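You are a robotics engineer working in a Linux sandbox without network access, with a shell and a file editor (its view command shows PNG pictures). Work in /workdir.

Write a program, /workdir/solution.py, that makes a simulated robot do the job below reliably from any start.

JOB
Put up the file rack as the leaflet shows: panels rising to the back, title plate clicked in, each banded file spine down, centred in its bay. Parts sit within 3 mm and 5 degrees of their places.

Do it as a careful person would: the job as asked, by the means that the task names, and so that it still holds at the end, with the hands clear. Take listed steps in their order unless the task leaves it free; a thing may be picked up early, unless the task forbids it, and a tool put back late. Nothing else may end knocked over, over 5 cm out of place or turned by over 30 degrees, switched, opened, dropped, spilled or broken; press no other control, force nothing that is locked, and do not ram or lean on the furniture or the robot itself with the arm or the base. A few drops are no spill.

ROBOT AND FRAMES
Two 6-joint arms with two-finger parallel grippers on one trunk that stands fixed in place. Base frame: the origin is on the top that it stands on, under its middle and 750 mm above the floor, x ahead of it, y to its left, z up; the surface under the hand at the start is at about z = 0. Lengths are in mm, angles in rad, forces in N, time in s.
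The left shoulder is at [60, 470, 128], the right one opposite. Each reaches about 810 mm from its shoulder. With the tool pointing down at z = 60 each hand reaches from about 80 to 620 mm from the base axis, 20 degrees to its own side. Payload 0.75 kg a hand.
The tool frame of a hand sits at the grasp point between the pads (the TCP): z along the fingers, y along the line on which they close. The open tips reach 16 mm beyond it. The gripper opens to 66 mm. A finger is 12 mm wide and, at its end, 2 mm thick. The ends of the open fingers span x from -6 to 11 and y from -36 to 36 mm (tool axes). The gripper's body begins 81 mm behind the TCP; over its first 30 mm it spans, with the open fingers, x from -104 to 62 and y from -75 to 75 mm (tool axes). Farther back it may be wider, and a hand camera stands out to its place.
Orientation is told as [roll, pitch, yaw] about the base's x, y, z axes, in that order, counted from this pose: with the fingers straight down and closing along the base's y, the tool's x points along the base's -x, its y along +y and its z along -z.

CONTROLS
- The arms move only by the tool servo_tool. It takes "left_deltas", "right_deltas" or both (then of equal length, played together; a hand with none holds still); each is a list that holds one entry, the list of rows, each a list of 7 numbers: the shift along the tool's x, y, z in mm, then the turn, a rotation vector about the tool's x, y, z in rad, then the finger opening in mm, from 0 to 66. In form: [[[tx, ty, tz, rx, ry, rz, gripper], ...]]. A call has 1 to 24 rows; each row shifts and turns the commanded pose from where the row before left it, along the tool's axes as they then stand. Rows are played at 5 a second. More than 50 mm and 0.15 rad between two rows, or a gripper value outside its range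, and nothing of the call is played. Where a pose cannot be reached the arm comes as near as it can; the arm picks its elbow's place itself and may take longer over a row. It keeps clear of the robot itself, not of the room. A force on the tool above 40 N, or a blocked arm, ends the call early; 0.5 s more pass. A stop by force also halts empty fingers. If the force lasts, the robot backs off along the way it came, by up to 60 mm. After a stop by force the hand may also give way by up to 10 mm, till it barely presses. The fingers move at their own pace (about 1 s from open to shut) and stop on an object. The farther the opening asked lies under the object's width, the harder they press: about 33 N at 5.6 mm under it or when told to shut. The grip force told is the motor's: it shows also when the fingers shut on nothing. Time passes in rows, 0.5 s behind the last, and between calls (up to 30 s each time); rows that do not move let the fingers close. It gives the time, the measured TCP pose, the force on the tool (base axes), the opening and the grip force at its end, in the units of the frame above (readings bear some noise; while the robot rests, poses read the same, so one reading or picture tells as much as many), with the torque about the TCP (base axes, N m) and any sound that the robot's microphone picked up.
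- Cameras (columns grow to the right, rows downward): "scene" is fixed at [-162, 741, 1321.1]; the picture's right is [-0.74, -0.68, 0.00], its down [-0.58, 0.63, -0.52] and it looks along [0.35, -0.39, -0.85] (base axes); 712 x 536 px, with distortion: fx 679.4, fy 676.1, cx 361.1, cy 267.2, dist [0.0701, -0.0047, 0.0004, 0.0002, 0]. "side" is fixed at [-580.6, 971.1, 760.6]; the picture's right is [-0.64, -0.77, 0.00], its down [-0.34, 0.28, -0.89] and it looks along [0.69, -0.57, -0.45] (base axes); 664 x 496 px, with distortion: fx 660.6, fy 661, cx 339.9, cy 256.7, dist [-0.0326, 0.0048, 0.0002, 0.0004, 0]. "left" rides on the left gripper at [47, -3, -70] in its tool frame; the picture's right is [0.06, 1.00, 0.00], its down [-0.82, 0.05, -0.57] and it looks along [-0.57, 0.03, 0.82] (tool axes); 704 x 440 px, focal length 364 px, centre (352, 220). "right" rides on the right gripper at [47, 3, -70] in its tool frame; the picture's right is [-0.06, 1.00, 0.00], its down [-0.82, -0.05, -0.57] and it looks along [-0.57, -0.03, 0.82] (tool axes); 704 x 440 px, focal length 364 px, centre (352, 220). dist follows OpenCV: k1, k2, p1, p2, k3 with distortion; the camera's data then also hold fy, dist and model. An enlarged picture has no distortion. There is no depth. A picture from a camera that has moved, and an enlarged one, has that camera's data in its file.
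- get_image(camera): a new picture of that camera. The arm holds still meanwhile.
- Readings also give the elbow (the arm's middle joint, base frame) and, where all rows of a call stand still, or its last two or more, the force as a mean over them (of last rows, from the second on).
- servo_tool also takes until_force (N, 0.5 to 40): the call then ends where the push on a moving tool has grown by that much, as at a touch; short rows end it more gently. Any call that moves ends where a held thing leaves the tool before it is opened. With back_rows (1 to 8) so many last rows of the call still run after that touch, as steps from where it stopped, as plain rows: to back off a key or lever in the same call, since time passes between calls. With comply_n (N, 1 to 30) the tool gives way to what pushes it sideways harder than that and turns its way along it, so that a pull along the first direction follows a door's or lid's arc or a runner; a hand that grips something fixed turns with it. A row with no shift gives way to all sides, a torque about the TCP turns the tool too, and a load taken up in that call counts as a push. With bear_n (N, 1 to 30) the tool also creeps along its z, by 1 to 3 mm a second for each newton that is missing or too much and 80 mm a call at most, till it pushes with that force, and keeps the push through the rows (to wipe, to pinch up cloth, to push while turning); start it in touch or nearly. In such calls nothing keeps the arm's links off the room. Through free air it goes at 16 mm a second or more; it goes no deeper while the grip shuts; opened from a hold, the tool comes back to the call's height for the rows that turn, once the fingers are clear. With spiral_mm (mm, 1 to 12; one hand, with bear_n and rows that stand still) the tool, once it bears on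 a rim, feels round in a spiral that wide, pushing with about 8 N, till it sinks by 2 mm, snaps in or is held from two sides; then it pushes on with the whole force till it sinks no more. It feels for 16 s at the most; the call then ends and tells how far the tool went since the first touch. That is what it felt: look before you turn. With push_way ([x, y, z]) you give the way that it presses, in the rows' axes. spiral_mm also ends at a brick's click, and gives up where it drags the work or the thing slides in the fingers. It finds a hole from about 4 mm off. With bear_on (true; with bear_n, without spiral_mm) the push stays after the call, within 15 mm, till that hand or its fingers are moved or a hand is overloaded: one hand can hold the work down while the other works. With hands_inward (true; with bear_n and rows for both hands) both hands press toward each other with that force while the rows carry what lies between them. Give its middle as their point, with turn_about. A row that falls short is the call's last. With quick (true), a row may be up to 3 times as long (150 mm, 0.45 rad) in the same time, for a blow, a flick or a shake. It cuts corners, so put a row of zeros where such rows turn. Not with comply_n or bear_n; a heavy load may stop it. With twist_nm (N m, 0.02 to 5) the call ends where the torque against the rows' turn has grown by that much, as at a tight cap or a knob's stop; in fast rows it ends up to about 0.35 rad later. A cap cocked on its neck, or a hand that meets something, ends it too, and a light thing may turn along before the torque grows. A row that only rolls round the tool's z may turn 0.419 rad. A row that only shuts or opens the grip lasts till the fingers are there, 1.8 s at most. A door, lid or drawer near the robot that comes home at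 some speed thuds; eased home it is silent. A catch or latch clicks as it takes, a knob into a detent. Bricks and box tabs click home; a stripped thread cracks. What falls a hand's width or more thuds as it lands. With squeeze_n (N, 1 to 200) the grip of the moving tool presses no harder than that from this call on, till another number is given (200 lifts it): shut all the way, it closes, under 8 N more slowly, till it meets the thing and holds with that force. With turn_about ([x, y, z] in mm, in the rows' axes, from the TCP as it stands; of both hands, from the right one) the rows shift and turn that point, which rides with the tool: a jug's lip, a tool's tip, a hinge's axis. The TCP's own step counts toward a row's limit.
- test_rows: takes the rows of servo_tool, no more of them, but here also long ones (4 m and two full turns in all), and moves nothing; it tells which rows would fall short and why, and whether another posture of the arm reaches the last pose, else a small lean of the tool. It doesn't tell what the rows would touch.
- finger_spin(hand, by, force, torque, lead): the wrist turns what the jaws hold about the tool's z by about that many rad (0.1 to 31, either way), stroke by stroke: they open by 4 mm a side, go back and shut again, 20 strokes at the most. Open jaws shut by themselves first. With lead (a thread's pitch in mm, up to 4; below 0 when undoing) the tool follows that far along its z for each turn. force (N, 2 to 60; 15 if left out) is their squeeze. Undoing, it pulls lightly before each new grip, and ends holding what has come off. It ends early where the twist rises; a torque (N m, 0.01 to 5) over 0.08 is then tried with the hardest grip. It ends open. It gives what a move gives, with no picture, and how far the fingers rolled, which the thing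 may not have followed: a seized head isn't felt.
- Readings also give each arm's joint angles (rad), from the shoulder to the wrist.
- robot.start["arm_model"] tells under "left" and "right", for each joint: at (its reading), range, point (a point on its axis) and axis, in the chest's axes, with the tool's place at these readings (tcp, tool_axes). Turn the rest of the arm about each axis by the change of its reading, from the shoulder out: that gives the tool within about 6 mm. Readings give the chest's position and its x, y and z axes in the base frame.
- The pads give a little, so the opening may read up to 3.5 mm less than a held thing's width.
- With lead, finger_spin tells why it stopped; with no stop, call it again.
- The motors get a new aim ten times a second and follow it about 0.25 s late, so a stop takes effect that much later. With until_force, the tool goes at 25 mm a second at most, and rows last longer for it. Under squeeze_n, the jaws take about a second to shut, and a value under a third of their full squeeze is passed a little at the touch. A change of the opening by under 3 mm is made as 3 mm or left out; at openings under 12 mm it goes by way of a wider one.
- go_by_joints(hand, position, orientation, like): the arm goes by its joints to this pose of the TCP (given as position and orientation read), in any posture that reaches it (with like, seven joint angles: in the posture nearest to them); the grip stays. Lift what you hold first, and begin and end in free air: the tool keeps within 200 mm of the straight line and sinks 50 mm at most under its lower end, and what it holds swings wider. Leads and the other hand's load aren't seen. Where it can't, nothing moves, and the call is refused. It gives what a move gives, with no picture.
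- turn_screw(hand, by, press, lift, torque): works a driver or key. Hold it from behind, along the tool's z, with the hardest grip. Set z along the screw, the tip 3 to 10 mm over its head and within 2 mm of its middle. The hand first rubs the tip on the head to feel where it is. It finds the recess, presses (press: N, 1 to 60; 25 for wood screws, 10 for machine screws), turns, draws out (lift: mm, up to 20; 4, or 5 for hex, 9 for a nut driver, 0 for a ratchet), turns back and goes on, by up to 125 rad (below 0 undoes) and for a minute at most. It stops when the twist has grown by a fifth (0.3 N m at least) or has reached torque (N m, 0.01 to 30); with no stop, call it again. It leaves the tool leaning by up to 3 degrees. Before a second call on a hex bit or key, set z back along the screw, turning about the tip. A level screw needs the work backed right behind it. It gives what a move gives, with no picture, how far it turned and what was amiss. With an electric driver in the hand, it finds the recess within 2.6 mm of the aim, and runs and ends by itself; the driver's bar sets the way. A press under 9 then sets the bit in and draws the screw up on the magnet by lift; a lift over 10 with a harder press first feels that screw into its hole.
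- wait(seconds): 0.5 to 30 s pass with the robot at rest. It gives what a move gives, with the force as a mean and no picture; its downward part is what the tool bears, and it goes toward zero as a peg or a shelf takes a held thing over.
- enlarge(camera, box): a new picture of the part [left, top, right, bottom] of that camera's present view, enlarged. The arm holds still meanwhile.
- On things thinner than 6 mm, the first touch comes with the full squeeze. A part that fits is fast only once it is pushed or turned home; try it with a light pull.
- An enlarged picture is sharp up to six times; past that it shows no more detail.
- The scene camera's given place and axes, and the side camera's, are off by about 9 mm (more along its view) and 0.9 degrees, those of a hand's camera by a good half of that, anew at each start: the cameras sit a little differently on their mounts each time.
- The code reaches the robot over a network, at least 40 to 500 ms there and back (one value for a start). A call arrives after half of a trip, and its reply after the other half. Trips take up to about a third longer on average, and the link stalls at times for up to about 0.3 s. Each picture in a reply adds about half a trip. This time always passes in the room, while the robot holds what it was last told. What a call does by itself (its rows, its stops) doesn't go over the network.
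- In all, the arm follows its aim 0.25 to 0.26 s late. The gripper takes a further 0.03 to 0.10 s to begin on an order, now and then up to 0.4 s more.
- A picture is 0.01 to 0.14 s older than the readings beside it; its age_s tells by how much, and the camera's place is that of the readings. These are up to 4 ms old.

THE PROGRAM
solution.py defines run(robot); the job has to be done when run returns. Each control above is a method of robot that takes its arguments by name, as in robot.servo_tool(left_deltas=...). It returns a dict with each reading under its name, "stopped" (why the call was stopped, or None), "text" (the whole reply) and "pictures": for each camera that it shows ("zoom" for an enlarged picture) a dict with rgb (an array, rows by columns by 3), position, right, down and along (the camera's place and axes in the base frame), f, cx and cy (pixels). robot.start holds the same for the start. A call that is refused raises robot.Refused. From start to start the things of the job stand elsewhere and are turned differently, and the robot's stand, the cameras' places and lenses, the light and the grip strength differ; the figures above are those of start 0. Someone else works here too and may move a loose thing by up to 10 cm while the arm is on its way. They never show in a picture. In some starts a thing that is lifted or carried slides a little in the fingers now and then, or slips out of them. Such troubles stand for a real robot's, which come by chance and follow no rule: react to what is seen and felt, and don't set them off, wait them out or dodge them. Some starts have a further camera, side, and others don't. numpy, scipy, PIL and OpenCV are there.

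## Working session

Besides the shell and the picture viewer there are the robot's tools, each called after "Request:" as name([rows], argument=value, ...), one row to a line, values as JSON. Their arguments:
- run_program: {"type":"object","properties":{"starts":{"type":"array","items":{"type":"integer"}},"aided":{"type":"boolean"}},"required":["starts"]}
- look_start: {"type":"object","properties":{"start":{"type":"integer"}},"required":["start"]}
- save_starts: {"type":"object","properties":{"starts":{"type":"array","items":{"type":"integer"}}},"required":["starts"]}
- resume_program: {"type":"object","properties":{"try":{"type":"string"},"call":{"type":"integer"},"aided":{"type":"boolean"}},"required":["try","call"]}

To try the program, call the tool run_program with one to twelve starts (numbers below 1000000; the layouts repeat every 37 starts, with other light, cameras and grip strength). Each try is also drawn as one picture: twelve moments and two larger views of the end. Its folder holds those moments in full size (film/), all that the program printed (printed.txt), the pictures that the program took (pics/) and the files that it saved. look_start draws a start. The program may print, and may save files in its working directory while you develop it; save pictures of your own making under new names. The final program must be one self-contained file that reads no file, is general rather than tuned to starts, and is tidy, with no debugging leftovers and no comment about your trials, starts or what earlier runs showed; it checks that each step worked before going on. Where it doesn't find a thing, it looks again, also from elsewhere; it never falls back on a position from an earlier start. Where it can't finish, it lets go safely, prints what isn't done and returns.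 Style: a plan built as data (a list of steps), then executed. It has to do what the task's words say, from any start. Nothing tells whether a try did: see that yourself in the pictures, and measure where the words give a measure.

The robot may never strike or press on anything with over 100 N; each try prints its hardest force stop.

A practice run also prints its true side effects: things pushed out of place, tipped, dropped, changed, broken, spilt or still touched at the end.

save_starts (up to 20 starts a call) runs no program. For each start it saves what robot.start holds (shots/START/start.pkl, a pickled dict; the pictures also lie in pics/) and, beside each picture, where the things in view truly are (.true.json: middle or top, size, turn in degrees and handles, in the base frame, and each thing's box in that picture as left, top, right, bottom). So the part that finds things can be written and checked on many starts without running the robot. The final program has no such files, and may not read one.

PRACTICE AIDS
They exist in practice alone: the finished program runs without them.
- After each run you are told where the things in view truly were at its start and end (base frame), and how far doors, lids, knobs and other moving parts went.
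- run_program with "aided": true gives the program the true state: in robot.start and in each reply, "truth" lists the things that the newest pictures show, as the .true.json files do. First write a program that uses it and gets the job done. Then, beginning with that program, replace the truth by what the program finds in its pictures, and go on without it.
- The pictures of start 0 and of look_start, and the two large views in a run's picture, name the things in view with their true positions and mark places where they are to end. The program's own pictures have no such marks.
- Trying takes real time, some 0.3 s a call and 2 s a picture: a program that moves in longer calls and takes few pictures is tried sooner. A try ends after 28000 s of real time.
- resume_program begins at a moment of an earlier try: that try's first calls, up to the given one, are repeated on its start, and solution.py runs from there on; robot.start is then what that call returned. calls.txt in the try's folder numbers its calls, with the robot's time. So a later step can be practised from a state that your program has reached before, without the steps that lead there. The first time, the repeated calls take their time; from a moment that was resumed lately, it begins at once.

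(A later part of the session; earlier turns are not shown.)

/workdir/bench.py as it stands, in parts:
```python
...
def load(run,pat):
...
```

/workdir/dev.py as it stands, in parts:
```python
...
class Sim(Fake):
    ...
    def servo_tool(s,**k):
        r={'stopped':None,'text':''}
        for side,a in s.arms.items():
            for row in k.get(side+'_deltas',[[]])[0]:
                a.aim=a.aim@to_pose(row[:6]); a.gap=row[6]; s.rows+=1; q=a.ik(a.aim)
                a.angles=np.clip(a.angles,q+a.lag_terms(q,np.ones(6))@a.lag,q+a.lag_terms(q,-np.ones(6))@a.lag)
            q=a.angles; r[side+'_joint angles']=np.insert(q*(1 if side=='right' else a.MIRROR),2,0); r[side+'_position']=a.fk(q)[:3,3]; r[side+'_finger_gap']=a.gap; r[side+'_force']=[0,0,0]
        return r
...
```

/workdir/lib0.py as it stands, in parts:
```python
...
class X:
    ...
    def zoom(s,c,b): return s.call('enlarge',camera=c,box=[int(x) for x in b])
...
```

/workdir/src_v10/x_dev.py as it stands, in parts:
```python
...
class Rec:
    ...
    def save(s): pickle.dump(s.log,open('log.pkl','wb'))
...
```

View /workdir/m.png

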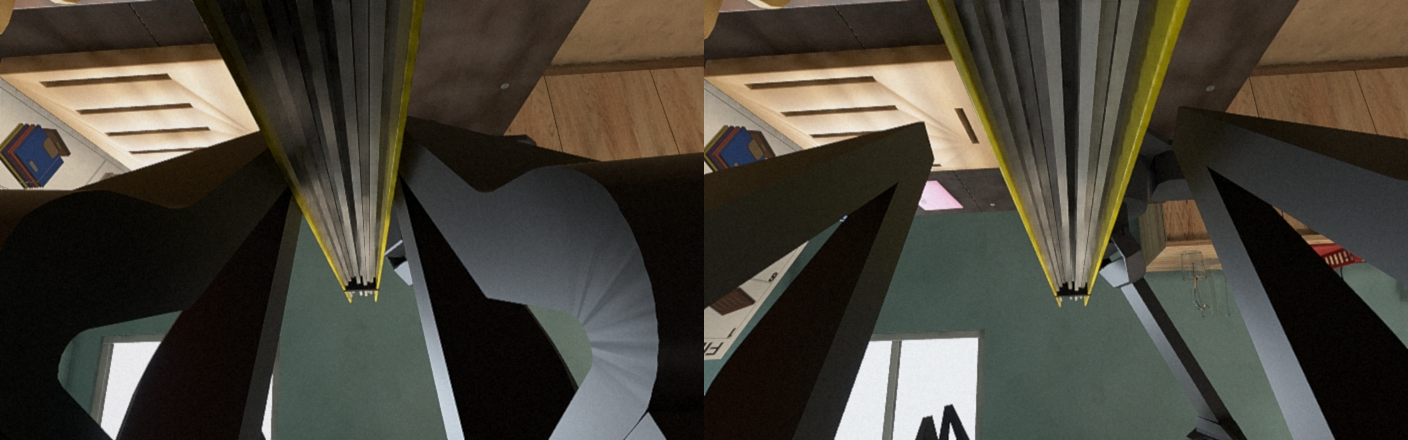

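```bash
cd /workdir && cat > solution.py <<'E'
import numpy as np
from PIL import Image
def run(robot):
    def show(tag,r):
        p=robot.get_image(camera='scene')
        t=[t for t in p['truth'] if t['name'].startswith('yellow')][0]
        print(tag,r['time'],r['right_position'],r['right_orientation'],r['right_force'],r['right_ft_torque'],r['right_finger_gap'],'|',t['centre'],t['yaw'],t['tilt'])
    show('start',robot.start)
    Image.fromarray(robot.get_image(camera='right')['pictures']['right']['rgb']).save('a.png')
    for k in range(3):
        r=robot.wait(seconds=0.5); show('wait',r)
    for k in range(6):
        r=robot.servo_tool(right_deltas=[[[-8*0.574,0,-8*0.819,0,0,0,60]]]); show('up',r)
        Image.fromarray(robot.get_image(camera='right')['pictures']['right']['rgb']).save('b%d.png'%k)
E
grep -n "stand\|#31\|#32" runs/036_start244/dev.txt | cut -c1-250 | head -20; grep -n "stand " runs/036_start24*/dev.txt runs/036_start23*/dev.txt | cut -c1-200
```

```text
86:    stand [ 4.43  0.9  -1.51] [-0.03 -0.71  0.43]
runs/036_start240/dev.txt:86:    stand [ 3.43 -0.18 -1.56] [-0.06 -0.6   0.26]
runs/036_start240/dev.txt:98:    stand [ 3.64  0.06 -1.24] [-0.04 -0.6  -0.21]
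runs/036_start240/dev.txt:112:    stand [ 4.96 -2.02  0.62] [-0.28 -1.2  -0.15]
runs/036_start240/dev.txt:122:    stand [ 5.75 -0.07  1.14] [ 0.09 -0.81 -0.24]
runs/036_start241/dev.txt:91:    stand [ 3.78  0.18 -1.74] [ 0.02 -0.72  0.15]
runs/036_start241/dev.txt:101:    stand [ 4.5  -0.36  0.57] [-0.04 -1.04  0.15]
runs/036_start241/dev.txt:113:    stand [ 2.   -1.38 -2.48] [-0.13 -0.56  0.05]
runs/036_start241/dev.txt:123:    stand [ 4.18 -0.56  0.91] [-0.1  -0.97  0.2 ]
runs/036_start242/dev.txt:99:    stand [3.66 1.7  2.88] [ 0.21 -0.92  0.24]
runs/036_start242/dev.txt:111:    stand [ 2.46  0.57 -0.08] [ 0.1  -0.59  0.18]
runs/036_start242/dev.txt:126:    stand [ 3.13 -0.18  2.37] [-0.02 -0.76  0.22]
runs/036_start242/dev.txt:140:    stand [ 7.36 -1.13  9.27] [-0.31 -1.95  0.15]
runs/036_start243/dev.txt:84:    stand [4.45 0.31 3.41] [ 0.03 -1.12  0.14]
runs/036_start243/dev.txt:94:    stand [1.75 1.06 0.26] [ 0.19 -0.71 -0.27]
runs/036_start243/dev.txt:112:    stand [3.46 0.29 3.45] [ 0.04 -0.75  0.1 ]
runs/036_start243/dev.txt:124:    stand [10.12 -0.42 14.65] [ 0.   -2.59 -0.23]
runs/036_start244/dev.txt:86:    stand [ 4.43  0.9  -1.51] [-0.03 -0.71  0.43]
runs/036_start237/dev.txt:100:    stand [ 1.75 -0.35 -1.  ] [ 0.   -0.46 -0.23]
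runs/036_start237/dev.txt:114:    stand [ 7.69 -0.18  7.45] [-0.11 -1.82  0.03]
runs/036_start237/dev.txt:124:    stand [ 6.62 -0.16  3.87] [-0.   -1.42 -0.27]
runs/036_start238/dev.txt:96:    stand [ 3.22 -0.8   2.52] [-0.1  -0.95  0.06]
runs/036_start238/dev.txt:108:    stand [ 4.57 -0.65  1.15] [-0.08 -0.99 -0.06]
runs/036_start238/dev.txt:120:    stand [2.75 0.82 1.41] [ 0.18 -0.81 -0.33]
runs/036_start238/dev.txt:136:    stand [4.55 0.6  4.21] [-0.03 -1.34  0.12]
runs/036_start239/dev.txt:82:    stand [ 2.44 -0.07 -3.73] [-0.1  -0.51  0.13]
runs/036_start239/dev.txt:94:    stand [-0.14  0.84 -3.52] [ 0.15 -0.01  0.15]
runs/036_start239/dev.txt:106:    stand [ 2.46  0.41 -2.07] [-0.08 -0.44  0.26]
runs/036_start239/dev.txt:118:    stand [ 7.37 -0.6   0.89] [ 0.05 -1.29 -0.1 ]
```

Request:
resume_program(try="036_start244", call=320, aided=true)

```text
start 244: the program ran to its end; ended at 636 s after 26 calls; force stops 0; side effects: rack yellow is still touched; picture: runs/038_start244/film.png
truly, at the start (base frame, mm): slotted rack base middle [320.0, 10.0, 14.0], turned -90.0 degrees; lowest rack panel middle [345.0, 286.0, 50.0], turned -90.0 degrees; low rack panel middle [345.0, 418.0, 60.0], turned -90.0 degrees; medium rack panel middle [345.0, 242.0, 70.0], turned -90.0 degrees; tall rack panel middle [345.0, 374.0, 80.0], turned -90.0 degrees; tallest rack panel middle [345.0, 336.0, 90.0], turned -90.0 degrees; blue banded file middle [426.0, -297.0, 126.0], turned -83.0 degrees; orange banded file middle [413.0, -190.0, 126.0], turned -83.0 degrees; purple banded file middle [433.0, -351.0, 126.0], turned -83.0 degrees; yellow banded file middle [420.0, -244.0, 126.0], turned -83.0 degrees; title plate middle [220.0, 330.0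, 25.0], turned -90.0 degrees; panel holder middle [315.0, 330.0, 10.0], turned -90.0 degrees; file rack leaflet middle [554.0, 280.0, 133.0], turned -90.0 degrees; folder stand middle [423.0, -271.0, 25.0], turned -83.0 degrees; document envelope middle [694.0, -34.0, 186.0], turned -88.0 degrees; document envelope middle [718.0, -33.0, 181.0], turned -88.0 degrees
truly, at the end (base frame, mm): slotted rack base middle [318.0, 37.0, 14.0], turned -91.0 degrees; lowest rack panel middle [258.0, 37.0, 53.0], turned 179.0 degrees; low rack panel middle [297.0, 37.0, 63.0], turned 179.0 degrees; medium rack panel middle [338.0, 37.0, 73.0], turned 179.0 degrees; tall rack panel middle [378.0, 37.0, 83.0], turned 179.0 degrees; tallest rack panel middle [418.0, 36.0, 93.0], turned 180.0 degrees; blue banded file middle [426.0, -297.0, 126.0], turned -83.0 degrees; orange banded file middle [413.0, -190.0, 126.0], turned -83.0 degrees; purple banded file middle [433.0, -351.0, 126.0], turned -83.0 degrees; yellow banded file middle [50.0, 42.0, 104.0], turned 0.0 degrees; title plate middle [214.0, 38.0, 33.0], turned -91.0 degrees; panel holder middle [318.0, 330.0, 10.0], turned -90.0 degrees; index card middle [360.0, 570.0, 1.0], turned -87.0 degrees; rubber stamp middle [460.0, 580.0, 39.0], turned -85.0 degrees; file rack leaflet middle [554.0, 280.0, 133.0], turned -90.0 degrees
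start 624.2 [115.6, 40.3, 222.7] [-0.044, -0.611, 1.621] [0.0, 2.3, 1.6] [-0.19, 0.05, -0.02] 60.1 | [103.0, 42.0, 118.0] 0.0 5
wait 625.7 [115.6, 40.3, 222.5] [-0.044, -0.611, 1.621] [0.8, 1.9, 2.2] [-0.16, 0.05, 0.05] 60.1 | [103.0, 42.0, 118.0] 0.0 5
wait 626.9 [115.6, 40.2, 222.4] [-0.044, -0.611, 1.621] [0.3, 2.4, 0.8] [-0.17, 0.03, 0.04] 60.1 | [103.0, 42.0, 118.0] 0.0 5
wait 628.1 [115.5, 40.2, 222.3] [-0.044, -0.611, 1.621] [0.0, 1.6, 1.4] [-0.19, 0.07, 0.0] 60.1 | [103.0, 42.0, 118.0] 0.0 5
up 629.1 [115.2, 38.9, 223.5] [-0.044, -0.602, 1.623] [-0.6, -2.5, -3.5] [0.17, -0.01, -0.01] 60.1 | [103.0, 42.0, 118.0] 0.0 5
up 630.3 [115.5, 39.3, 231.2] [-0.044, -0.601, 1.623] [0.5, -2.4, -3.2] [0.18, 0.03, 0.0] 60.1 | [103.0, 42.0, 118.0] 0.0 5
up 631.7 [115.6, 39.5, 239.5] [-0.044, -0.601, 1.623] [-0.7, -1.8, -4.5] [0.16, 0.01, -0.01] 60.1 | [103.0, 42.0, 118.0] 0.0 5
up 633.0 [115.4, 39.2, 247.8] [-0.036, -0.597, 1.613] [-0.3, -1.1, -3.3] [0.16, 0.01, -0.01] 60.1 | [103.0, 42.0, 118.0] 0.0 5
up 634.3 [115.4, 39.4, 257.3] [-0.042, -0.599, 1.614] [0.6, -3.2, -3.2] [0.18, 0.02, 0.0] 60.1 | [51.0, 42.0, 105.0] 0.0 31
up 635.7 [114.9, 40.1, 268.0] [-0.042, -0.603, 1.614] [-0.7, -3.7, -3.4] [0.17, 0.0, 0.02] 60.1 | [50.0, 42.0, 104.0] 0.0 31
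```

```bash
cd /workdir && cat > solution.py <<'E'
import numpy as np
def run(robot):
    def show(tag,r):
        p=robot.get_image(camera='scene')
        t=[t for t in p['truth'] if t['name'].startswith('yellow')][0]
        print(tag,r['right_position'],r['right_force'],r['right_finger_gap'],'|',t['centre'],t['tilt'])
    def go(rows): return robot.servo_tool(right_deltas=[rows])
    def up(d,g): return [-d*0.574,0,-d*0.819,0,0,0,g]
    def op(g): return go([[0,0,0,0,0,0,g]]*2)
    show('first60',op(60))
    for k in range(14):
        op(0)
        go([up(5,0)]*4)
        go([up(-5,0)]*4)
        show('60',op(60))
E
```

```text
(no output)
```

Request:
resume_program(try="036_start244", call=319, aided=true)

```text
start 244: the program ran to its end; ended at 709 s after 72 calls; force stops 0; side effects: none; picture: runs/039_start244/film.png
truly, at the start (base frame, mm): slotted rack base middle [320.0, 10.0, 14.0], turned -90.0 degrees; lowest rack panel middle [345.0, 286.0, 50.0], turned -90.0 degrees; low rack panel middle [345.0, 418.0, 60.0], turned -90.0 degrees; medium rack panel middle [345.0, 242.0, 70.0], turned -90.0 degrees; tall rack panel middle [345.0, 374.0, 80.0], turned -90.0 degrees; tallest rack panel middle [345.0, 336.0, 90.0], turned -90.0 degrees; blue banded file middle [426.0, -297.0, 126.0], turned -83.0 degrees; orange banded file middle [413.0, -190.0, 126.0], turned -83.0 degrees; purple banded file middle [433.0, -351.0, 126.0], turned -83.0 degrees; yellow banded file middle [420.0, -244.0, 126.0], turned -83.0 degrees; title plate middle [220.0, 330.0, 25.0], turned -90.0 degrees; panel holder middle [315.0, 330.0, 10.0], turned -90.0 degrees; file rack leaflet middle [554.0, 280.0, 133.0], turned -90.0 degrees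; folder stand middle [423.0, -271.0, 25.0], turned -83.0 degrees; document envelope middle [694.0, -34.0, 186.0], turned -88.0 degrees; document envelope middle [718.0, -33.0, 181.0], turned -88.0 degrees
truly, at the end (base frame, mm): slotted rack base middle [318.0, 37.0, 14.0], turned -91.0 degrees; lowest rack panel middle [258.0, 37.0, 53.0], turned 179.0 degrees; low rack panel middle [297.0, 37.0, 63.0], turned 179.0 degrees; medium rack panel middle [338.0, 37.0, 73.0], turned 179.0 degrees; tall rack panel middle [378.0, 37.0, 83.0], turned 179.0 degrees; tallest rack panel middle [418.0, 36.0, 93.0], turned 180.0 degrees; blue banded file middle [426.0, -297.0, 126.0], turned -83.0 degrees; orange banded file middle [413.0, -190.0, 126.0], turned -83.0 degrees; purple banded file middle [433.0, -351.0, 126.0], turned -83.0 degrees; yellow banded file middle [114.0, 32.0, 118.0], turned -1.0 degrees; title plate middle [214.0, 38.0, 33.0], turned -91.0 degrees; panel holder middle [318.0, 330.0, 10.0], turned -90.0 degrees; index card middle [360.0, 570.0, 1.0], turned -87.0 degrees; rubber stamp middle [460.0, 580.0, 39.0], turned -85.0 degrees; file rack leaflet middle [554.0, 280.0, 133.0], turned -90.0 degrees
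first60 [115.4, 40.3, 222.8] [0.6, 2.7, 2.0] 60.1 | [103.0, 42.0, 118.0] 5
60 [115.0, 40.5, 223.0] [0.1, 3.5, 1.8] 60.1 | [115.0, 42.0, 118.0] 0
60 [113.9, 39.7, 224.0] [-0.4, -0.3, 0.5] 60.5 | [114.0, 41.0, 118.0] 0
60 [115.1, 39.8, 223.0] [1.7, 4.0, 2.1] 60.1 | [115.0, 40.0, 118.0] 0
60 [116.0, 39.7, 223.6] [-0.4, -2.5, -1.1] 59.8 | [116.0, 39.0, 118.0] 0
60 [116.1, 40.4, 224.2] [0.2, 4.3, 2.4] 60.1 | [115.0, 39.0, 118.0] 0
60 [115.6, 39.8, 224.2] [0.9, 3.0, 2.4] 59.8 | [114.0, 38.0, 118.0] 0
60 [115.7, 39.6, 223.3] [1.1, 1.0, 0.7] 59.4 | [114.0, 38.0, 118.0] 0
60 [114.8, 40.5, 224.9] [0.4, 2.4, 2.4] 59.4 | [113.0, 37.0, 118.0] 0
60 [115.2, 40.0, 223.9] [0.3, 2.2, 1.7] 60.1 | [113.0, 37.0, 118.0] 0
60 [115.0, 40.4, 223.5] [0.3, 3.4, 2.5] 60.1 | [112.0, 37.0, 118.0] 0
60 [114.8, 40.4, 223.9] [0.9, 3.5, 1.9] 60.1 | [114.0, 35.0, 118.0] 0
60 [115.7, 40.2, 223.6] [1.1, 3.7, 1.0] 60.5 | [115.0, 33.0, 118.0] 0
60 [115.4, 39.6, 223.4] [1.0, 0.6, 0.2] 60.1 | [114.0, 33.0, 118.0] 0
60 [114.7, 40.3, 224.5] [-0.7, -0.2, 0.2] 60.5 | [115.0, 32.0, 118.0] 0
```

```bash
cd /workdir && cat > solution.py <<'E'
import numpy as np
def run(robot):
    def show(tag,r):
        p=robot.get_image(camera='scene')
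        t=[t for t in p['truth'] if t['name'].startswith('yellow')][0]
        print(tag,r['time'],r['right_position'],r['right_force'],r['right_finger_gap'],'|',t['centre'],t['tilt'])
    def go(rows): return robot.servo_tool(right_deltas=[rows])
    def up(d,g): return [-d*0.574,0,-d*0.819,0,0,0,g]
    def op(g): return go([[0,0,0,0,0,0,g]]*2)
    show('first40',op(40))
    show('wait',robot.wait(seconds=0.5))
    show('wait',robot.wait(seconds=0.5))
    show('60',op(60))
E
```

```text
(no output)
```

Request:
resume_program(try="036_start244", call=319, aided=true)

```text
start 244: the program ran to its end; ended at 628 s after 8 calls; force stops 0; side effects: none; picture: runs/040_start244/film.png
truly, at the start (base frame, mm): slotted rack base middle [320.0, 10.0, 14.0], turned -90.0 degrees; lowest rack panel middle [345.0, 286.0, 50.0], turned -90.0 degrees; low rack panel middle [345.0, 418.0, 60.0], turned -90.0 degrees; medium rack panel middle [345.0, 242.0, 70.0], turned -90.0 degrees; tall rack panel middle [345.0, 374.0, 80.0], turned -90.0 degrees; tallest rack panel middle [345.0, 336.0, 90.0], turned -90.0 degrees; blue banded file middle [426.0, -297.0, 126.0], turned -83.0 degrees; orange banded file middle [413.0, -190.0, 126.0], turned -83.0 degrees; purple banded file middle [433.0, -351.0, 126.0], turned -83.0 degrees; yellow banded file middle [420.0, -244.0, 126.0], turned -83.0 degrees; title plate middle [220.0, 330.0, 25.0], turned -90.0 degrees; panel holder middle [315.0, 330.0, 10.0], turned -90.0 degrees; file rack leaflet middle [554.0, 280.0, 133.0], turned -90.0 degrees; folder stand middle [423.0, -271.0, 25.0], turned -83.0 degrees; document envelope middle [694.0, -34.0, 186.0], turned -88.0 degrees; document envelope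 middle [718.0, -33.0, 181.0], turned -88.0 degrees
truly, at the end (base frame, mm): slotted rack base middle [318.0, 37.0, 14.0], turned -91.0 degrees; lowest rack panel middle [258.0, 37.0, 53.0], turned 179.0 degrees; low rack panel middle [297.0, 37.0, 63.0], turned 179.0 degrees; medium rack panel middle [338.0, 37.0, 73.0], turned 179.0 degrees; tall rack panel middle [378.0, 37.0, 83.0], turned 179.0 degrees; tallest rack panel middle [418.0, 36.0, 93.0], turned 180.0 degrees; blue banded file middle [426.0, -297.0, 126.0], turned -83.0 degrees; orange banded file middle [413.0, -190.0, 126.0], turned -83.0 degrees; purple banded file middle [433.0, -351.0, 126.0], turned -83.0 degrees; yellow banded file middle [113.0, 42.0, 118.0], turned 0.0 degrees; title plate middle [214.0, 38.0, 33.0], turned -91.0 degrees; panel holder middle [318.0, 330.0, 10.0], turned -90.0 degrees; index card middle [360.0, 570.0, 1.0], turned -87.0 degrees; rubber stamp middle [460.0, 580.0, 39.0], turned -85.0 degrees; file rack leaflet middle [554.0, 280.0, 133.0], turned -90.0 degrees
first40 624.0 [114.6, 40.3, 222.9] [0.2, 3.9, 2.5] 39.6 | [115.0, 42.0, 118.0] 1
wait 625.2 [114.7, 40.1, 222.7] [0.1, 2.8, 2.6] 39.6 | [113.0, 42.0, 118.0] 0
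wait 626.4 [114.8, 40.1, 222.5] [0.0, 2.7, 1.7] 39.6 | [113.0, 42.0, 118.0] 0
60 627.9 [115.4, 40.1, 222.4] [0.5, 3.0, 1.9] 59.8 | [113.0, 42.0, 118.0] 0
```

```bash
cd /workdir && sed -n '84,135p' runs/036_start240/dev.txt | cut -c1-200; grep -n "" runs/036_start240/calls.txt | sed -n '372,412p' | tr '\n' ';'
```

```text
== fetch the yellow file 0 303 585.1 78
  hover [0.84 0.8 ] yellow sh 0.00/0.84 err [-4.  -3.7 -1.5] t0
    stand [ 3.43 -0.18 -1.56] [-0.06 -0.6   0.26]
== put in the yellow file 0 327 647.5 86
  hover [0.98 0.56] yellow sh 0.00/0.98 err [ 0.9 -3.1 -1.5] t0
  post base sh 0.81/0.81 err [-0.5  3.6]
  watch yellow sh 0.80/0.92 err [-0.4  1.1  1.2] t0 fault [20.24  1.44 43.72] [ 0.68  0.28 -0.23]
    down [-1.25 -0.66  2.02] [-0.21  0.43  0.34] [0. 0.]
  watch yellow sh 0.88/0.97 err [-0.1  1.6 -0.8] t1 lean 00000 fault [ 0.78  0.1  -0.3 ] [-0.66  0.01  0.2 ]
    down [-0.04  0.29 -0.  ] [-0.12  0.05  0.1 ] [-0.23  0.38]
  watch yellow sh 0.86/0.97 err [ 0.1  0.9 -0.8] t0 lean 00000 fault [ 0.07 -0.08 -0.35] [-0.26  0.02  0.08]
  watch yellow sh 0.89/0.96 err [-0.3  1.  -0.8] t0 lean 00000 fault [ 0.07  0.26 -0.31] [-0.29  0.01  0.08]
== fetch the purple file 0 384 750.3 106
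  hover [0.84] purple sh 0.00/0.84 err [ 0.9 -3.6 -1.1] t0
    stand [ 3.64  0.06 -1.24] [-0.04 -0.6  -0.21]
== put in the purple file 0 405 808.8 110
  hover [0.91] purple sh 0.00/0.91 err [ 2.1 -1.5 -1. ] t0
  post base sh 0.91/0.91 err [-0.1  3.4]
  watch purple sh 0.90/0.95 err [-0.8 -0.1  0.9] t0 fault [16.97  4.82 43.39] [-0.   -0.1  -0.42]
    down [-2.23 -0.4  -1.2 ] [-0.17  0.48  0.32] [-0.24  0.56]
  watch purple sh 0.89/0.96 err [-0.2  0.5 -0.7] t0 lean 00000 fault [ 0.64 -0.79 -0.2 ] [-0.4   0.    0.19]
    down [-1.71 -0.1  -0.38] [-0.24  0.29  0.23] [-0.43  1.04]
  watch purple sh 0.92/0.97 err [-0.1  0.9 -0.6] t0 lean 00000 fault [-2.02  0.05 -0.08] [-0.27 -0.    0.63]
    down [-1.17  1.75  0.03] [0.11 0.37 0.19] [0.17 1.19]
  watch purple sh 0.93/0.98 err [-0.2  0.6 -0.7] t0 lean 00000 fault [-0.27  1.23 -0.2 ] [-0.01  0.    0.18]
  watch purple sh 0.93/0.98 err [ 0.2  0.7 -0.7] t0 lean 30000 fault [-0.15  1.77 -0.19] [-0.14  0.    0.14]
== fetch the orange file 0 469 921.7 134
  hover [0.93 0.88] orange sh 0.00/0.93 err [-3.2 -0.1  0.8] t0
    stand [ 4.96 -2.02  0.62] [-0.28 -1.2  -0.15]
== put in the orange file 0 492 983.4 142
  hover [0.98 1.  ] orange sh 0.00/0.98 err [ 1.6 -1.7 -1.3] t0
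  post base sh 0.93/0.93 err [-0.5  4. ]
  watch orange sh 0.94/0.90 err [ 0.7 -0.1 -0.6] t0 fault [18.94  1.39 37.94] [-0.31  0.26  0.08]
    down [-0.24  0.82 -0.23] [-0.08  0.06 -0.01] [0.25 0.83]
  watch orange sh 0.93/0.98 err [-0.2  0.7 -0.4] t0 lean 30000 fault [-0.31  1.23  0.11] [-0.39 -0.   -0.15]
  watch orange sh 0.99/0.99 err [-0.2  0.6 -0.4] t0 lean 30000 fault [-0.39  1.17  0.14] [-0.27 -0.   -0.2 ]
== fetch the blue file 0 539 1064.8 158
  hover [0.91] blue f sh 0.00/0.91 err [ 2.9 -0.7  0.9] t0
    stand [ 5.75 -0.07  1.14] [ 0.09 -0.81 -0.24]
== put in the blue file 0 561 1123.8 162
  hover [0.67] blue f sh 0.00/0.67 err [-0.1  4.7 -0.7] t0
Could not put in the blue file: the blue file is not where it was.
== put in the blue file 1 566 1132.0 162
  desk blue f sh 0.00/0.81 err [ 1.  -2.6 -0.5] t0
  hover [0.96] blue f sh 0.00/0.96 err [ 1.1 -3.  -0.8] t0
  post base sh 0.94/0.94 err [-0.8  3.6]
  watch blue f sh 0.94/0.88 err [ 1.  -0.7 -0. ] t1 fault [20.16  1.04 39.48] [0.17 0.28 0.31]
    down [-1.65 -0.24 -0.42] [-0.14  0.41  0.45] [0.34 0.7 ]
  watch blue f sh 0.92/0.84 err [ 0.1 -0.2 -0.7] t0 lean 30000 fault [-0.41 -0.12 -0.15] [-0.21  0.01  0.25]
  watch blue f sh 0.96/0.85 err [ 0.4 -0.2 -0.6] t0 lean 30000 fault [-0.55 -0.39 -0.08] [0.08 0.   0.1 ]
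== clear the hands 0 612 1216.4 179
The rack is put up.
372:372 732.4 s enlarge;373:373 732.5 s enlarge;374:374 735.6 s servo_tool;375:375 735.8 s enlarge;376:376 735.9 s enlarge;377:377 741.3 s servo_tool;378:378 743.9 s servo_tool;379:379 747.0 s servo_tool;380:380 747.0 s enlarge;381:381 747.2 s enlarge;382:382 750.3 s servo_tool;383:383 750.4 s enlarge;384:384 750.5 s enlarge;385:385 759.8 s servo_tool;386:386 762.2 s servo_tool;387:387 763.7 s servo_tool;388:388 767.8 s servo_tool;389:389 767.9 s get_image;390:390 769.8 s servo_tool;391:391 771.0 s servo_tool;392:392 773.1 s servo_tool;393:393 774.5 s servo_tool;394:394 776.5 s servo_tool;395:395 778.7 s servo_tool;396:396 786.3 s servo_tool;397:397 790.4 s servo_tool;398:398 794.4 s servo_tool;399:399 796.1 s servo_tool;400:400 797.3 s servo_tool;401:401 799.4 s servo_tool;402:402 800.9 s servo_tool;403:403 803.3 s servo_tool;404:404 807.8 s servo_tool;405:405 808.8 s servo_tool;406:406 810.0 s servo_tool;407:407 814.7 s servo_tool;408:408 814.8 s get_image;409:409 816.8 s servo_tool;410:410 818.8 s servo_tool;411:411 820.4 s servo_tool;412:412 822.4 s servo_tool;
```

```bash
cd /workdir && grep -n "" runs/036_start240/calls.txt | sed -n '445,470p' | tr '\n' ';'; python - <<'E'
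from PIL import Image
import glob
print(sorted(glob.glob('runs/036_start240/pics/*'))[-130:-100])
E
```

```text
445:445 883.2 s servo_tool;446:446 886.2 s servo_tool;447:447 886.3 s enlarge;448:448 886.5 s enlarge;449:449 889.5 s servo_tool;450:450 889.6 s enlarge;451:451 889.8 s enlarge;452:452 895.7 s servo_tool;453:453 897.1 s servo_tool;454:454 898.5 s servo_tool;455:455 900.3 s servo_tool;456:456 903.4 s servo_tool;457:457 903.5 s enlarge;458:458 903.6 s enlarge;459:459 906.7 s servo_tool;460:460 906.8 s enlarge;461:461 907.0 s enlarge;462:462 913.0 s servo_tool;463:463 915.4 s servo_tool;464:464 918.4 s servo_tool;465:465 918.5 s enlarge;466:466 918.6 s enlarge;467:467 921.7 s servo_tool;468:468 921.9 s enlarge;469:469 922.0 s enlarge;470:470 931.5 s servo_tool;['runs/036_start240/pics/412_zoom.json', 'runs/036_start240/pics/412_zoom.png', 'runs/036_start240/pics/421_zoom.json', 'runs/036_start240/pics/421_zoom.png', 'runs/036_start240/pics/422_zoom.json', 'runs/036_start240/pics/422_zoom.png', 'runs/036_start240/pics/424_zoom.json', 'runs/036_start240/pics/424_zoom.png', 'runs/036_start240/pics/425_zoom.json', 'runs/036_start240/pics/425_zoom.png', 'runs/036_start240/pics/429_zoom.json', 'runs/036_start240/pics/429_zoom.png', 'runs/036_start240/pics/430_zoom.json', 'runs/036_start240/pics/430_zoom.png', 'runs/036_start240/pics/432_zoom.json', 'runs/036_start240/pics/432_zoom.png', 'runs/036_start240/pics/433_zoom.json', 'runs/036_start240/pics/433_zoom.png', 'runs/036_start240/pics/439_right.json', 'runs/036_start240/pics/439_right.png', 'runs/036_start240/pics/459_left.json', 'runs/036_start240/pics/459_left.png', 'runs/036_start240/pics/466_right.json', 'runs/036_start240/pics/466_right.png', 'runs/036_start240/pics/474_zoom.json', 'runs/036_start240/pics/474_zoom.png',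 'runs/036_start240/pics/475_zoom.json', 'runs/036_start240/pics/475_zoom.png', 'runs/036_start240/pics/477_zoom.json', 'runs/036_start240/pics/477_zoom.png']
```

```bash
cd /workdir && cat > solution.py <<'E'
import numpy as np
from PIL import Image
def run(robot):
    def show(tag,r):
        p=robot.get_image(camera='scene')
        s=''
        for n in ('yellow','purple','tallest','tall '):
            t=[t for t in p['truth'] if t['name'].startswith(n)][0]; s+=' | %s %s'%(t['centre'],t['tilt'])
        print(tag,r['time'],r['left_position'],r['left_orientation'],r['left_finger_gap'],s)
    show('start',robot.start)
    Image.fromarray(robot.get_image(camera='left')['pictures']['left']['rgb']).save('a.png')
    for k in range(2):
        r=robot.wait(seconds=0.5); show('wait',r)
E
```

```text
(no output)
```

Request:
resume_program(try="036_start240", call=462, aided=true)

```text
start 240: the program ran to its end; ended at 916 s after 6 calls; force stops 0; side effects: none; picture: runs/041_start240/film.png
truly, at the start (base frame, mm): slotted rack base middle [320.0, 10.0, 14.0], turned -90.0 degrees; lowest rack panel middle [345.0, 286.0, 50.0], turned -90.0 degrees; low rack panel middle [345.0, 418.0, 60.0], turned -90.0 degrees; medium rack panel middle [345.0, 242.0, 70.0], turned -90.0 degrees; tall rack panel middle [345.0, 374.0, 80.0], turned -90.0 degrees; tallest rack panel middle [345.0, 336.0, 90.0], turned -90.0 degrees; blue banded file middle [338.0, -299.0, 126.0], turned -90.0 degrees; orange banded file middle [338.0, -191.0, 126.0], turned -90.0 degrees; purple banded file middle [338.0, -353.0, 126.0], turned -90.0 degrees; yellow banded file middle [338.0, -245.0, 126.0], turned -90.0 degrees; title plate middle [220.0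, 330.0, 25.0], turned -90.0 degrees; panel holder middle [315.0, 330.0, 10.0], turned -90.0 degrees; file rack leaflet middle [554.0, 280.0, 133.0], turned -90.0 degrees; folder stand middle [338.0, -272.0, 25.0], turned -90.0 degrees; document envelope middle [694.0, -34.0, 186.0], turned -88.0 degrees; document envelope middle [718.0, -33.0, 181.0], turned -88.0 degrees
truly, at the end (base frame, mm): slotted rack base middle [318.0, 39.0, 14.0], turned -91.0 degrees; lowest rack panel middle [258.0, 39.0, 53.0], turned 179.0 degrees; low rack panel middle [298.0, 39.0, 63.0], turned 179.0 degrees; medium rack panel middle [338.0, 38.0, 73.0], turned 179.0 degrees; tall rack panel middle [378.0, 38.0, 83.0], turned 179.0 degrees; tallest rack panel middle [418.0, 37.0, 93.0], turned 179.0 degrees; blue banded file middle [338.0, -299.0, 126.0], turned -90.0 degrees; orange banded file middle [338.0, -191.0, 126.0], turned -90.0 degrees; purple banded file middle [356.0, 38.0, 146.0], turned -1.0 degrees; yellow banded file middle [398.0, 38.0, 146.0], turned -1.0 degrees; title plate middle [214.0, 40.0, 33.0], turned -91.0 degrees; file rack leaflet middle [554.0, 280.0, 133.0], turned -90.0 degrees; document envelope middle [694.0, -34.0, 186.0], turned -88.0 degrees; document envelope middle [718.0, -33.0, 181.0], turned -88.0 degrees; panel holder middle [315.0, 330.0, 10.0], turned -90.0 degrees; folder stand middle [338.0, -272.0, 25.0], turned -90.0 degrees
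truly, parts that move: black-spined folder cover turns from 0 (shut) to 182 (open) degrees: -0 at the start, -0 to -0 on the way, -0 at the end
start 913.0 [355.9, 39.5, 256.5] [-0.009, -0.649, -1.551] 26.6  | [399.0, 38.0, 146.0] 1 | [357.0, 38.0, 146.0] 0 | [418.0, 37.0, 93.0] 0 | [378.0, 38.0, 83.0] 0
wait 914.6 [355.6, 39.4, 257.0] [-0.007, -0.651, -1.553] 26.6  | [398.0, 38.0, 146.0] 0 | [356.0, 38.0, 146.0] 0 | [418.0, 37.0, 93.0] 0 | [378.0, 38.0, 83.0] 0
wait 915.9 [355.5, 39.4, 257.4] [-0.007, -0.651, -1.553] 26.6  | [398.0, 38.0, 146.0] 0 | [356.0, 38.0, 146.0] 0 | [418.0, 37.0, 93.0] 0 | [378.0, 38.0, 83.0] 0
```

View /workdir/runs/041_start240/a.png

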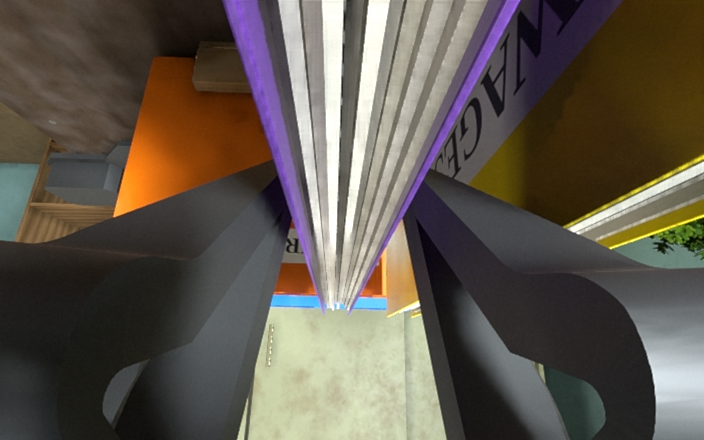

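```bash
cd /workdir && python - <<'E'
from PIL import Image
import glob
fs=sorted(glob.glob('runs/036_start240/pics/*zoom.png'))
print(len(fs)); 
import json
for f in fs:
    j=json.load(open(f[:-3]+'json'))
print(j.keys())
print([f.split('/')[-1] for f in fs[-60:]])
E
ls runs/041_start240/film
```

```text
116
dict_keys(['position', 'right', 'down', 'along', 'f', 'cx', 'cy', 'age_s'])
['396_zoom.png', '397_zoom.png', '399_zoom.png', '400_zoom.png', '408_zoom.png', '409_zoom.png', '411_zoom.png', '412_zoom.png', '421_zoom.png', '422_zoom.png', '424_zoom.png', '425_zoom.png', '429_zoom.png', '430_zoom.png', '432_zoom.png', '433_zoom.png', '474_zoom.png', '475_zoom.png', '477_zoom.png', '478_zoom.png', '487_zoom.png', '488_zoom.png', '490_zoom.png', '491_zoom.png', '499_zoom.png', '500_zoom.png', '502_zoom.png', '503_zoom.png', '510_zoom.png', '511_zoom.png', '513_zoom.png', '514_zoom.png', '518_zoom.png', '519_zoom.png', '521_zoom.png', '522_zoom.png', '570_zoom.png', '571_zoom.png', '573_zoom.png', '574_zoom.png', '582_zoom.png', '583_zoom.png', '585_zoom.png', '586_zoom.png', '591_zoom.png', '592_zoom.png', '594_zoom.png', '595_zoom.png', '648_zoom.png', '649_zoom.png', '651_zoom.png', '652_zoom.png', '658_zoom.png', '659_zoom.png', '661_zoom.png', '662_zoom.png', '666_zoom.png', '667_zoom.png', '669_zoom.png', '670_zoom.png']
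00_0s.png
01_41s.png
02_79s.png
03_127s.png
04_178s.png
05_251s.png
06_353s.png
07_491s.png
08_691s.png
09_809s.png
10_913s.png
11_916s.png
```

Request:
resume_program(try="036_start240", call=463, aided=true)

```text
start 240: the program crashed; ended at 916 s after 1 calls; force stops 0; side effects: none; picture: runs/042_start240/film.png
truly, at the start (base frame, mm): slotted rack base middle [320.0, 10.0, 14.0], turned -90.0 degrees; lowest rack panel middle [345.0, 286.0, 50.0], turned -90.0 degrees; low rack panel middle [345.0, 418.0, 60.0], turned -90.0 degrees; medium rack panel middle [345.0, 242.0, 70.0], turned -90.0 degrees; tall rack panel middle [345.0, 374.0, 80.0], turned -90.0 degrees; tallest rack panel middle [345.0, 336.0, 90.0], turned -90.0 degrees; blue banded file middle [338.0, -299.0, 126.0], turned -90.0 degrees; orange banded file middle [338.0, -191.0, 126.0], turned -90.0 degrees; purple banded file middle [338.0, -353.0, 126.0], turned -90.0 degrees; yellow banded file middle [338.0, -245.0, 126.0], turned -90.0 degrees; title plate middle [220.0, 330.0, 25.0], turned -90.0 degrees; panel holder middle [315.0, 330.0, 10.0], turned -90.0 degrees; file rack leaflet middle [554.0, 280.0, 133.0], turned -90.0 degrees; folder stand middle [338.0, -272.0, 25.0], turned -90.0 degrees; document envelope middle [694.0, -34.0, 186.0], turned -88.0 degrees; document envelope middle [718.0, -33.0, 181.0], turned -88.0 degrees
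truly, at the end (base frame, mm): slotted rack base middle [318.0, 39.0, 14.0], turned -91.0 degrees; lowest rack panel middle [258.0, 39.0, 53.0], turned 179.0 degrees; low rack panel middle [298.0, 39.0, 63.0], turned 179.0 degrees; medium rack panel middle [338.0, 38.0, 73.0], turned 179.0 degrees; tallest rack panel middle [421.0, 37.0, 93.0], turned 179.0 degrees; blue banded file middle [338.0, -299.0, 126.0], turned -90.0 degrees; orange banded file middle [338.0, -191.0, 126.0], turned -90.0 degrees; purple banded file middle [356.0, 38.0, 146.0], turned -1.0 degrees; yellow banded file middle [410.0, 38.0, 146.0], turned -1.0 degrees; title plate middle [214.0, 40.0, 33.0], turned -91.0 degrees; document envelope middle [694.0, -34.0, 186.0], turned -88.0 degrees; file rack leaflet middle [554.0, 280.0, 133.0], turned -90.0 degrees; folder stand middle [338.0, -272.0, 25.0], turned -90.0 degrees; document envelope middle [718.0, -33.0, 181.0], turned -88.0 degrees; document envelope middle [743.0, -32.0, 183.0], turned -88.0 degrees; magazine file middle [734.0, -32.0, 193.0], turned -88.0 degrees
Traceback (most recent call last):
  File "solution.py", line 10, in run
    show('start',robot.start)
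    ~~~~^^^^^^^^^^^^^^^^^^^^^
  File "solution.py", line 8, in show
    t=[t for t in p['truth'] if t['name'].startswith(n)][0]; s+=' | %s %s'%(t['centre'],t['tilt'])
      ~~~~~~~~~~~~~~~~~~~~~~~~~~~~~~~~~~~~~~~~~~~~~~~~~~^^^
IndexError: list index out of range
```

```bash
cd /workdir && python - <<'E'
from PIL import Image
fs=['runs/036_start240/pics/%d_zoom.png'%k for k in (510,513,518,521)]
ims=[Image.open(f) for f in fs]
w,h=ims[0].size
m=Image.new('RGB',(2*w,2*h))
for k,i in enumerate(ims): m.paste(i.rotate(180),((k%2)*w,(k//2)*h))
m.save('m.png')
E
```

```text
(no output)
```

View /workdir/m.png

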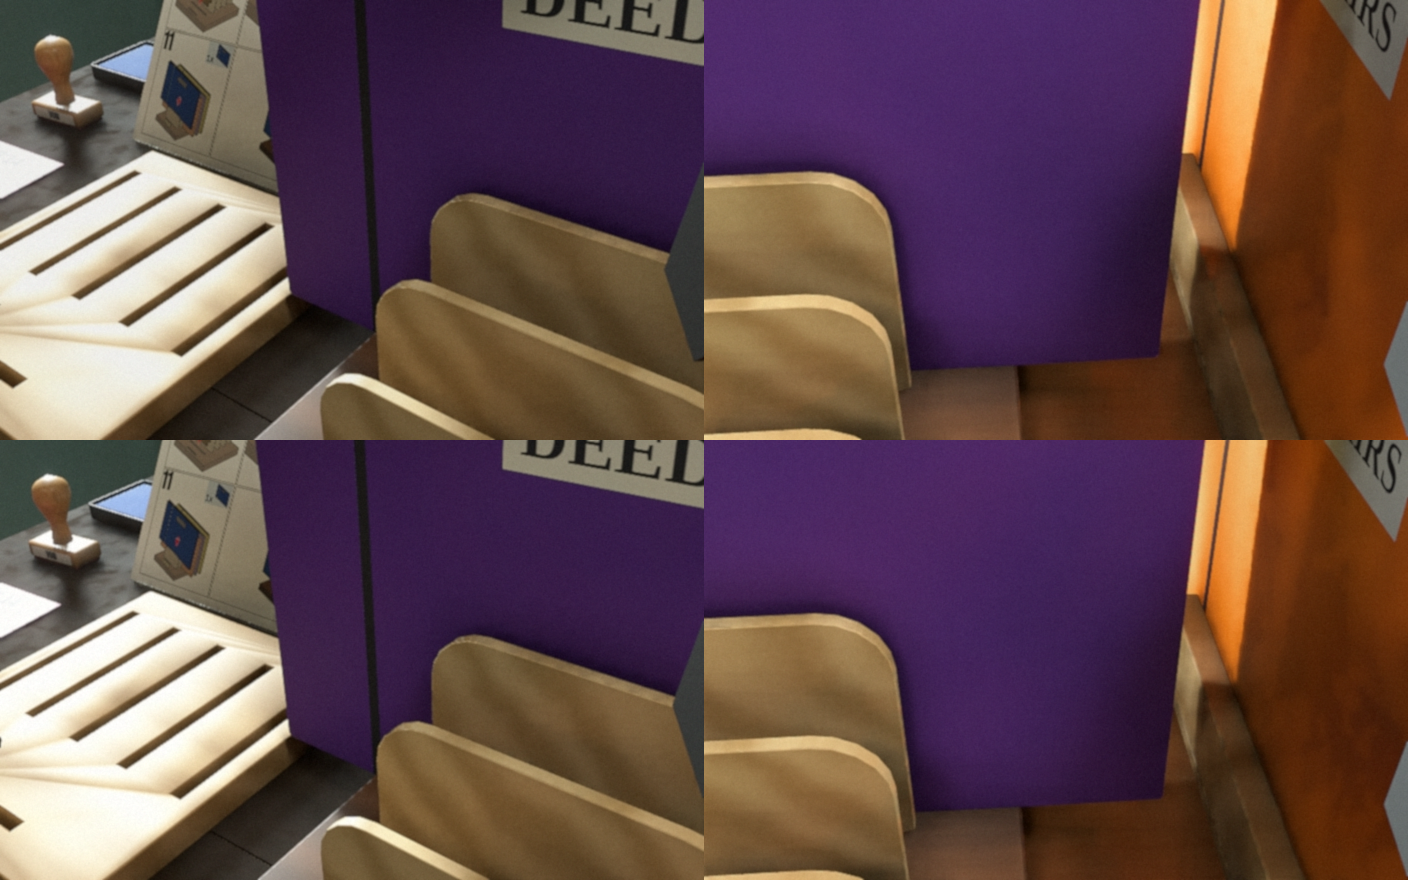

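```bash
cd /workdir && cat > solution.py <<'E'
import numpy as np
from PIL import Image
def run(robot):
    def show(tag,r):
        p=robot.get_image(camera='scene')
        s=''
        for n in ('yellow','purple'):
            for t in p['truth']:
                if t['name'].startswith(n): s+=' | %s %s'%(t['centre'],t['tilt'])
        print(tag,r['time'],r['left_position'],r['left_finger_gap'],s)
    show('start',robot.start)
    for g in (21,24,27,30,33,36,39,42):
        robot.servo_tool(left_deltas=[[[0,0,0,0,0,0,g]]*2])
        show(g,robot.wait(seconds=1.5))
        if g==21: Image.fromarray(robot.enlarge(camera='scene',box=[250,150,450,300])['pictures']['zoom']['rgb']).save('a.png')
E
```

```text
(no output)
```

Request:
resume_program(try="036_start240", call=461, aided=true)

```text
start 240: the program ran to its end; ended at 934 s after 26 calls; force stops 0; side effects: none; picture: runs/043_start240/film.png
truly, at the start (base frame, mm): slotted rack base middle [320.0, 10.0, 14.0], turned -90.0 degrees; lowest rack panel middle [345.0, 286.0, 50.0], turned -90.0 degrees; low rack panel middle [345.0, 418.0, 60.0], turned -90.0 degrees; medium rack panel middle [345.0, 242.0, 70.0], turned -90.0 degrees; tall rack panel middle [345.0, 374.0, 80.0], turned -90.0 degrees; tallest rack panel middle [345.0, 336.0, 90.0], turned -90.0 degrees; blue banded file middle [338.0, -299.0, 126.0], turned -90.0 degrees; orange banded file middle [338.0, -191.0, 126.0], turned -90.0 degrees; purple banded file middle [338.0, -353.0, 126.0], turned -90.0 degrees; yellow banded file middle [338.0, -245.0, 126.0], turned -90.0 degrees; title plate middle [220.0, 330.0, 25.0], turned -90.0 degrees; panel holder middle [315.0, 330.0, 10.0], turned -90.0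 degrees; file rack leaflet middle [554.0, 280.0, 133.0], turned -90.0 degrees; folder stand middle [338.0, -272.0, 25.0], turned -90.0 degrees; document envelope middle [694.0, -34.0, 186.0], turned -88.0 degrees; document envelope middle [718.0, -33.0, 181.0], turned -88.0 degrees
truly, at the end (base frame, mm): slotted rack base middle [318.0, 39.0, 14.0], turned -91.0 degrees; lowest rack panel middle [258.0, 39.0, 53.0], turned 179.0 degrees; low rack panel middle [298.0, 39.0, 63.0], turned 179.0 degrees; medium rack panel middle [338.0, 38.0, 73.0], turned 179.0 degrees; tall rack panel middle [378.0, 38.0, 83.0], turned 179.0 degrees; tallest rack panel middle [418.0, 37.0, 93.0], turned 179.0 degrees; blue banded file middle [338.0, -299.0, 126.0], turned -90.0 degrees; orange banded file middle [338.0, -191.0, 126.0], turned -90.0 degrees; purple banded file middle [356.0, 38.0, 146.0], turned -1.0 degrees; yellow banded file middle [400.0, 38.0, 146.0], turned -1.0 degrees; title plate middle [214.0, 40.0, 33.0], turned -91.0 degrees; file rack leaflet middle [554.0, 280.0, 133.0], turned -90.0 degrees; document envelope middle [694.0, -34.0, 186.0], turned -88.0 degrees; document envelope middle [718.0, -33.0, 181.0], turned -88.0 degrees; panel holder middle [315.0, 330.0, 10.0], turned -90.0 degrees; folder stand middle [338.0, -272.0, 25.0], turned -90.0 degrees
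truly, parts that move: black-spined folder cover turns from 0 (shut) to 182 (open) degrees: -0 at the start, -0 to -0 on the way, -0 at the end
start 907.0 [356.1, 39.7, 256.3] 17.6  | [398.0, 38.0, 146.0] 0 | [357.0, 38.0, 146.0] 0
21 910.3 [355.8, 39.4, 257.0] 20.7  | [398.0, 38.0, 146.0] 0 | [356.0, 38.0, 146.0] 0
24 914.0 [356.0, 39.6, 258.1] 23.8  | [398.0, 38.0, 146.0] 0 | [356.0, 38.0, 146.0] 0
27 917.3 [355.7, 39.7, 258.6] 26.6  | [398.0, 38.0, 146.0] 0 | [356.0, 38.0, 146.0] 0
30 920.5 [355.3, 39.3, 259.6] 29.7  | [398.0, 38.0, 146.0] 0 | [356.0, 38.0, 146.0] 0
33 923.8 [355.4, 39.0, 259.9] 32.8  | [398.0, 38.0, 146.0] 0 | [356.0, 38.0, 146.0] 0
36 927.0 [355.4, 39.5, 260.7] 35.6  | [398.0, 38.0, 146.0] 0 | [356.0, 38.0, 146.0] 0
39 930.3 [355.4, 39.7, 261.2] 38.6  | [399.0, 38.0, 146.0] 1 | [356.0, 38.0, 146.0] 0
42 933.6 [355.3, 39.6, 261.4] 41.7  | [400.0, 38.0, 146.0] 1 | [356.0, 38.0, 146.0] 0
```

```bash
cd /workdir && cat > solution.py <<'E'
import numpy as np
def run(robot):
    def show(tag,r,n=3):
        s=''
        for k in range(n):
            p=robot.get_image(camera='scene'); s+=' |'
            for nm in ('yellow','purple'):
                for t in p['truth']:
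                    if t['name'].startswith(nm): s+=' %d/%d'%(t['centre'][0],t['tilt'])
        print(tag,r['time'],r['left_position'],r['left_finger_gap'],s)
    def op(g,n=2): return robot.servo_tool(left_deltas=[[[0,0,0,0,0,0,g]]*n])
    def up(d,g): return [-d*0.574,0,-d*0.819,0,0,0,g]
    show(27,op(27,1),6)
    for k in range(8):
        op(0)
        robot.servo_tool(left_deltas=[[up(4,0)]*4+[up(-4,0)]*4+[up(-0.7,0)]])
        show(27,op(27,1),3)
E
```

```text
(no output)
```

Request:
resume_program(try="036_start240", call=461, aided=true)

```text
start 240: the program ran to its end; ended at 951 s after 55 calls; force stops 0; side effects: rack purple is still touched; picture: runs/044_start240/film.png
truly, at the start (base frame, mm): slotted rack base middle [320.0, 10.0, 14.0], turned -90.0 degrees; lowest rack panel middle [345.0, 286.0, 50.0], turned -90.0 degrees; low rack panel middle [345.0, 418.0, 60.0], turned -90.0 degrees; medium rack panel middle [345.0, 242.0, 70.0], turned -90.0 degrees; tall rack panel middle [345.0, 374.0, 80.0], turned -90.0 degrees; tallest rack panel middle [345.0, 336.0, 90.0], turned -90.0 degrees; blue banded file middle [338.0, -299.0, 126.0], turned -90.0 degrees; orange banded file middle [338.0, -191.0, 126.0], turned -90.0 degrees; purple banded file middle [338.0, -353.0, 126.0], turned -90.0 degrees; yellow banded file middle [338.0, -245.0, 126.0], turned -90.0 degrees; title plate middle [220.0, 330.0, 25.0], turned -90.0 degrees; panel holder middle [315.0, 330.0, 10.0], turned -90.0 degrees; file rack leaflet middle [554.0, 280.0, 133.0], turned -90.0 degrees; folder stand middle [338.0, -272.0, 25.0], turned -90.0 degrees; document envelope middle [694.0, -34.0, 186.0], turned -88.0 degrees; document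 envelope middle [718.0, -33.0, 181.0], turned -88.0 degrees
truly, at the end (base frame, mm): slotted rack base middle [318.0, 39.0, 14.0], turned -91.0 degrees; lowest rack panel middle [258.0, 39.0, 53.0], turned 179.0 degrees; low rack panel middle [298.0, 39.0, 63.0], turned 179.0 degrees; medium rack panel middle [338.0, 38.0, 73.0], turned 179.0 degrees; tallest rack panel middle [418.0, 37.0, 93.0], turned 179.0 degrees; blue banded file middle [338.0, -299.0, 126.0], turned -90.0 degrees; orange banded file middle [338.0, -191.0, 126.0], turned -90.0 degrees; purple banded file middle [361.0, 43.0, 146.0], turned 0.0 degrees; yellow banded file middle [398.0, 38.0, 146.0], turned -1.0 degrees; title plate middle [214.0, 40.0, 33.0], turned -91.0 degrees; file rack leaflet middle [554.0, 280.0, 133.0], turned -90.0 degrees; document envelope middle [694.0, -34.0, 186.0], turned -88.0 degrees; document envelope middle [718.0, -33.0, 181.0], turned -88.0 degrees; panel holder middle [315.0, 330.0, 10.0], turned -90.0 degrees; folder stand middle [338.0, -272.0, 25.0], turned -90.0 degrees; magazine file middle [734.0, -32.0, 193.0], turned -88.0 degrees
27 908.0 [356.1, 39.4, 256.4] 26.6  | 398/0 357/0 | 398/0 357/0 | 398/0 357/0 | 401/2 357/0 | 401/2 357/0 | 398/0 357/0
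27 913.6 [356.4, 40.0, 257.2] 26.6  | 400/1 359/0 | 401/2 357/0 | 398/0 359/0
27 918.7 [356.4, 39.2, 258.1] 26.6  | 398/0 357/1 | 398/0 360/1 | 398/0 358/0
27 923.8 [355.6, 38.8, 258.2] 26.6  | 398/0 359/0 | 398/0 359/0 | 398/0 358/1
27 928.9 [355.2, 40.1, 258.2] 26.6  | 398/0 359/0 | 398/0 358/0 | 398/0 358/0
27 934.3 [355.2, 39.8, 259.3] 26.6  | 398/0 361/0 | 398/0 361/0 | 398/0 361/0
27 939.6 [355.1, 40.1, 258.7] 26.6  | 398/0 360/0 | 398/0 360/0 | 398/0 360/0
27 945.0 [355.0, 39.8, 259.1] 26.6  | 398/0 360/0 | 398/0 360/0 | 398/0 360/0
27 950.2 [355.2, 40.5, 257.7] 26.6  | 398/0 361/0 | 398/0 361/0 | 398/0 361/0
```

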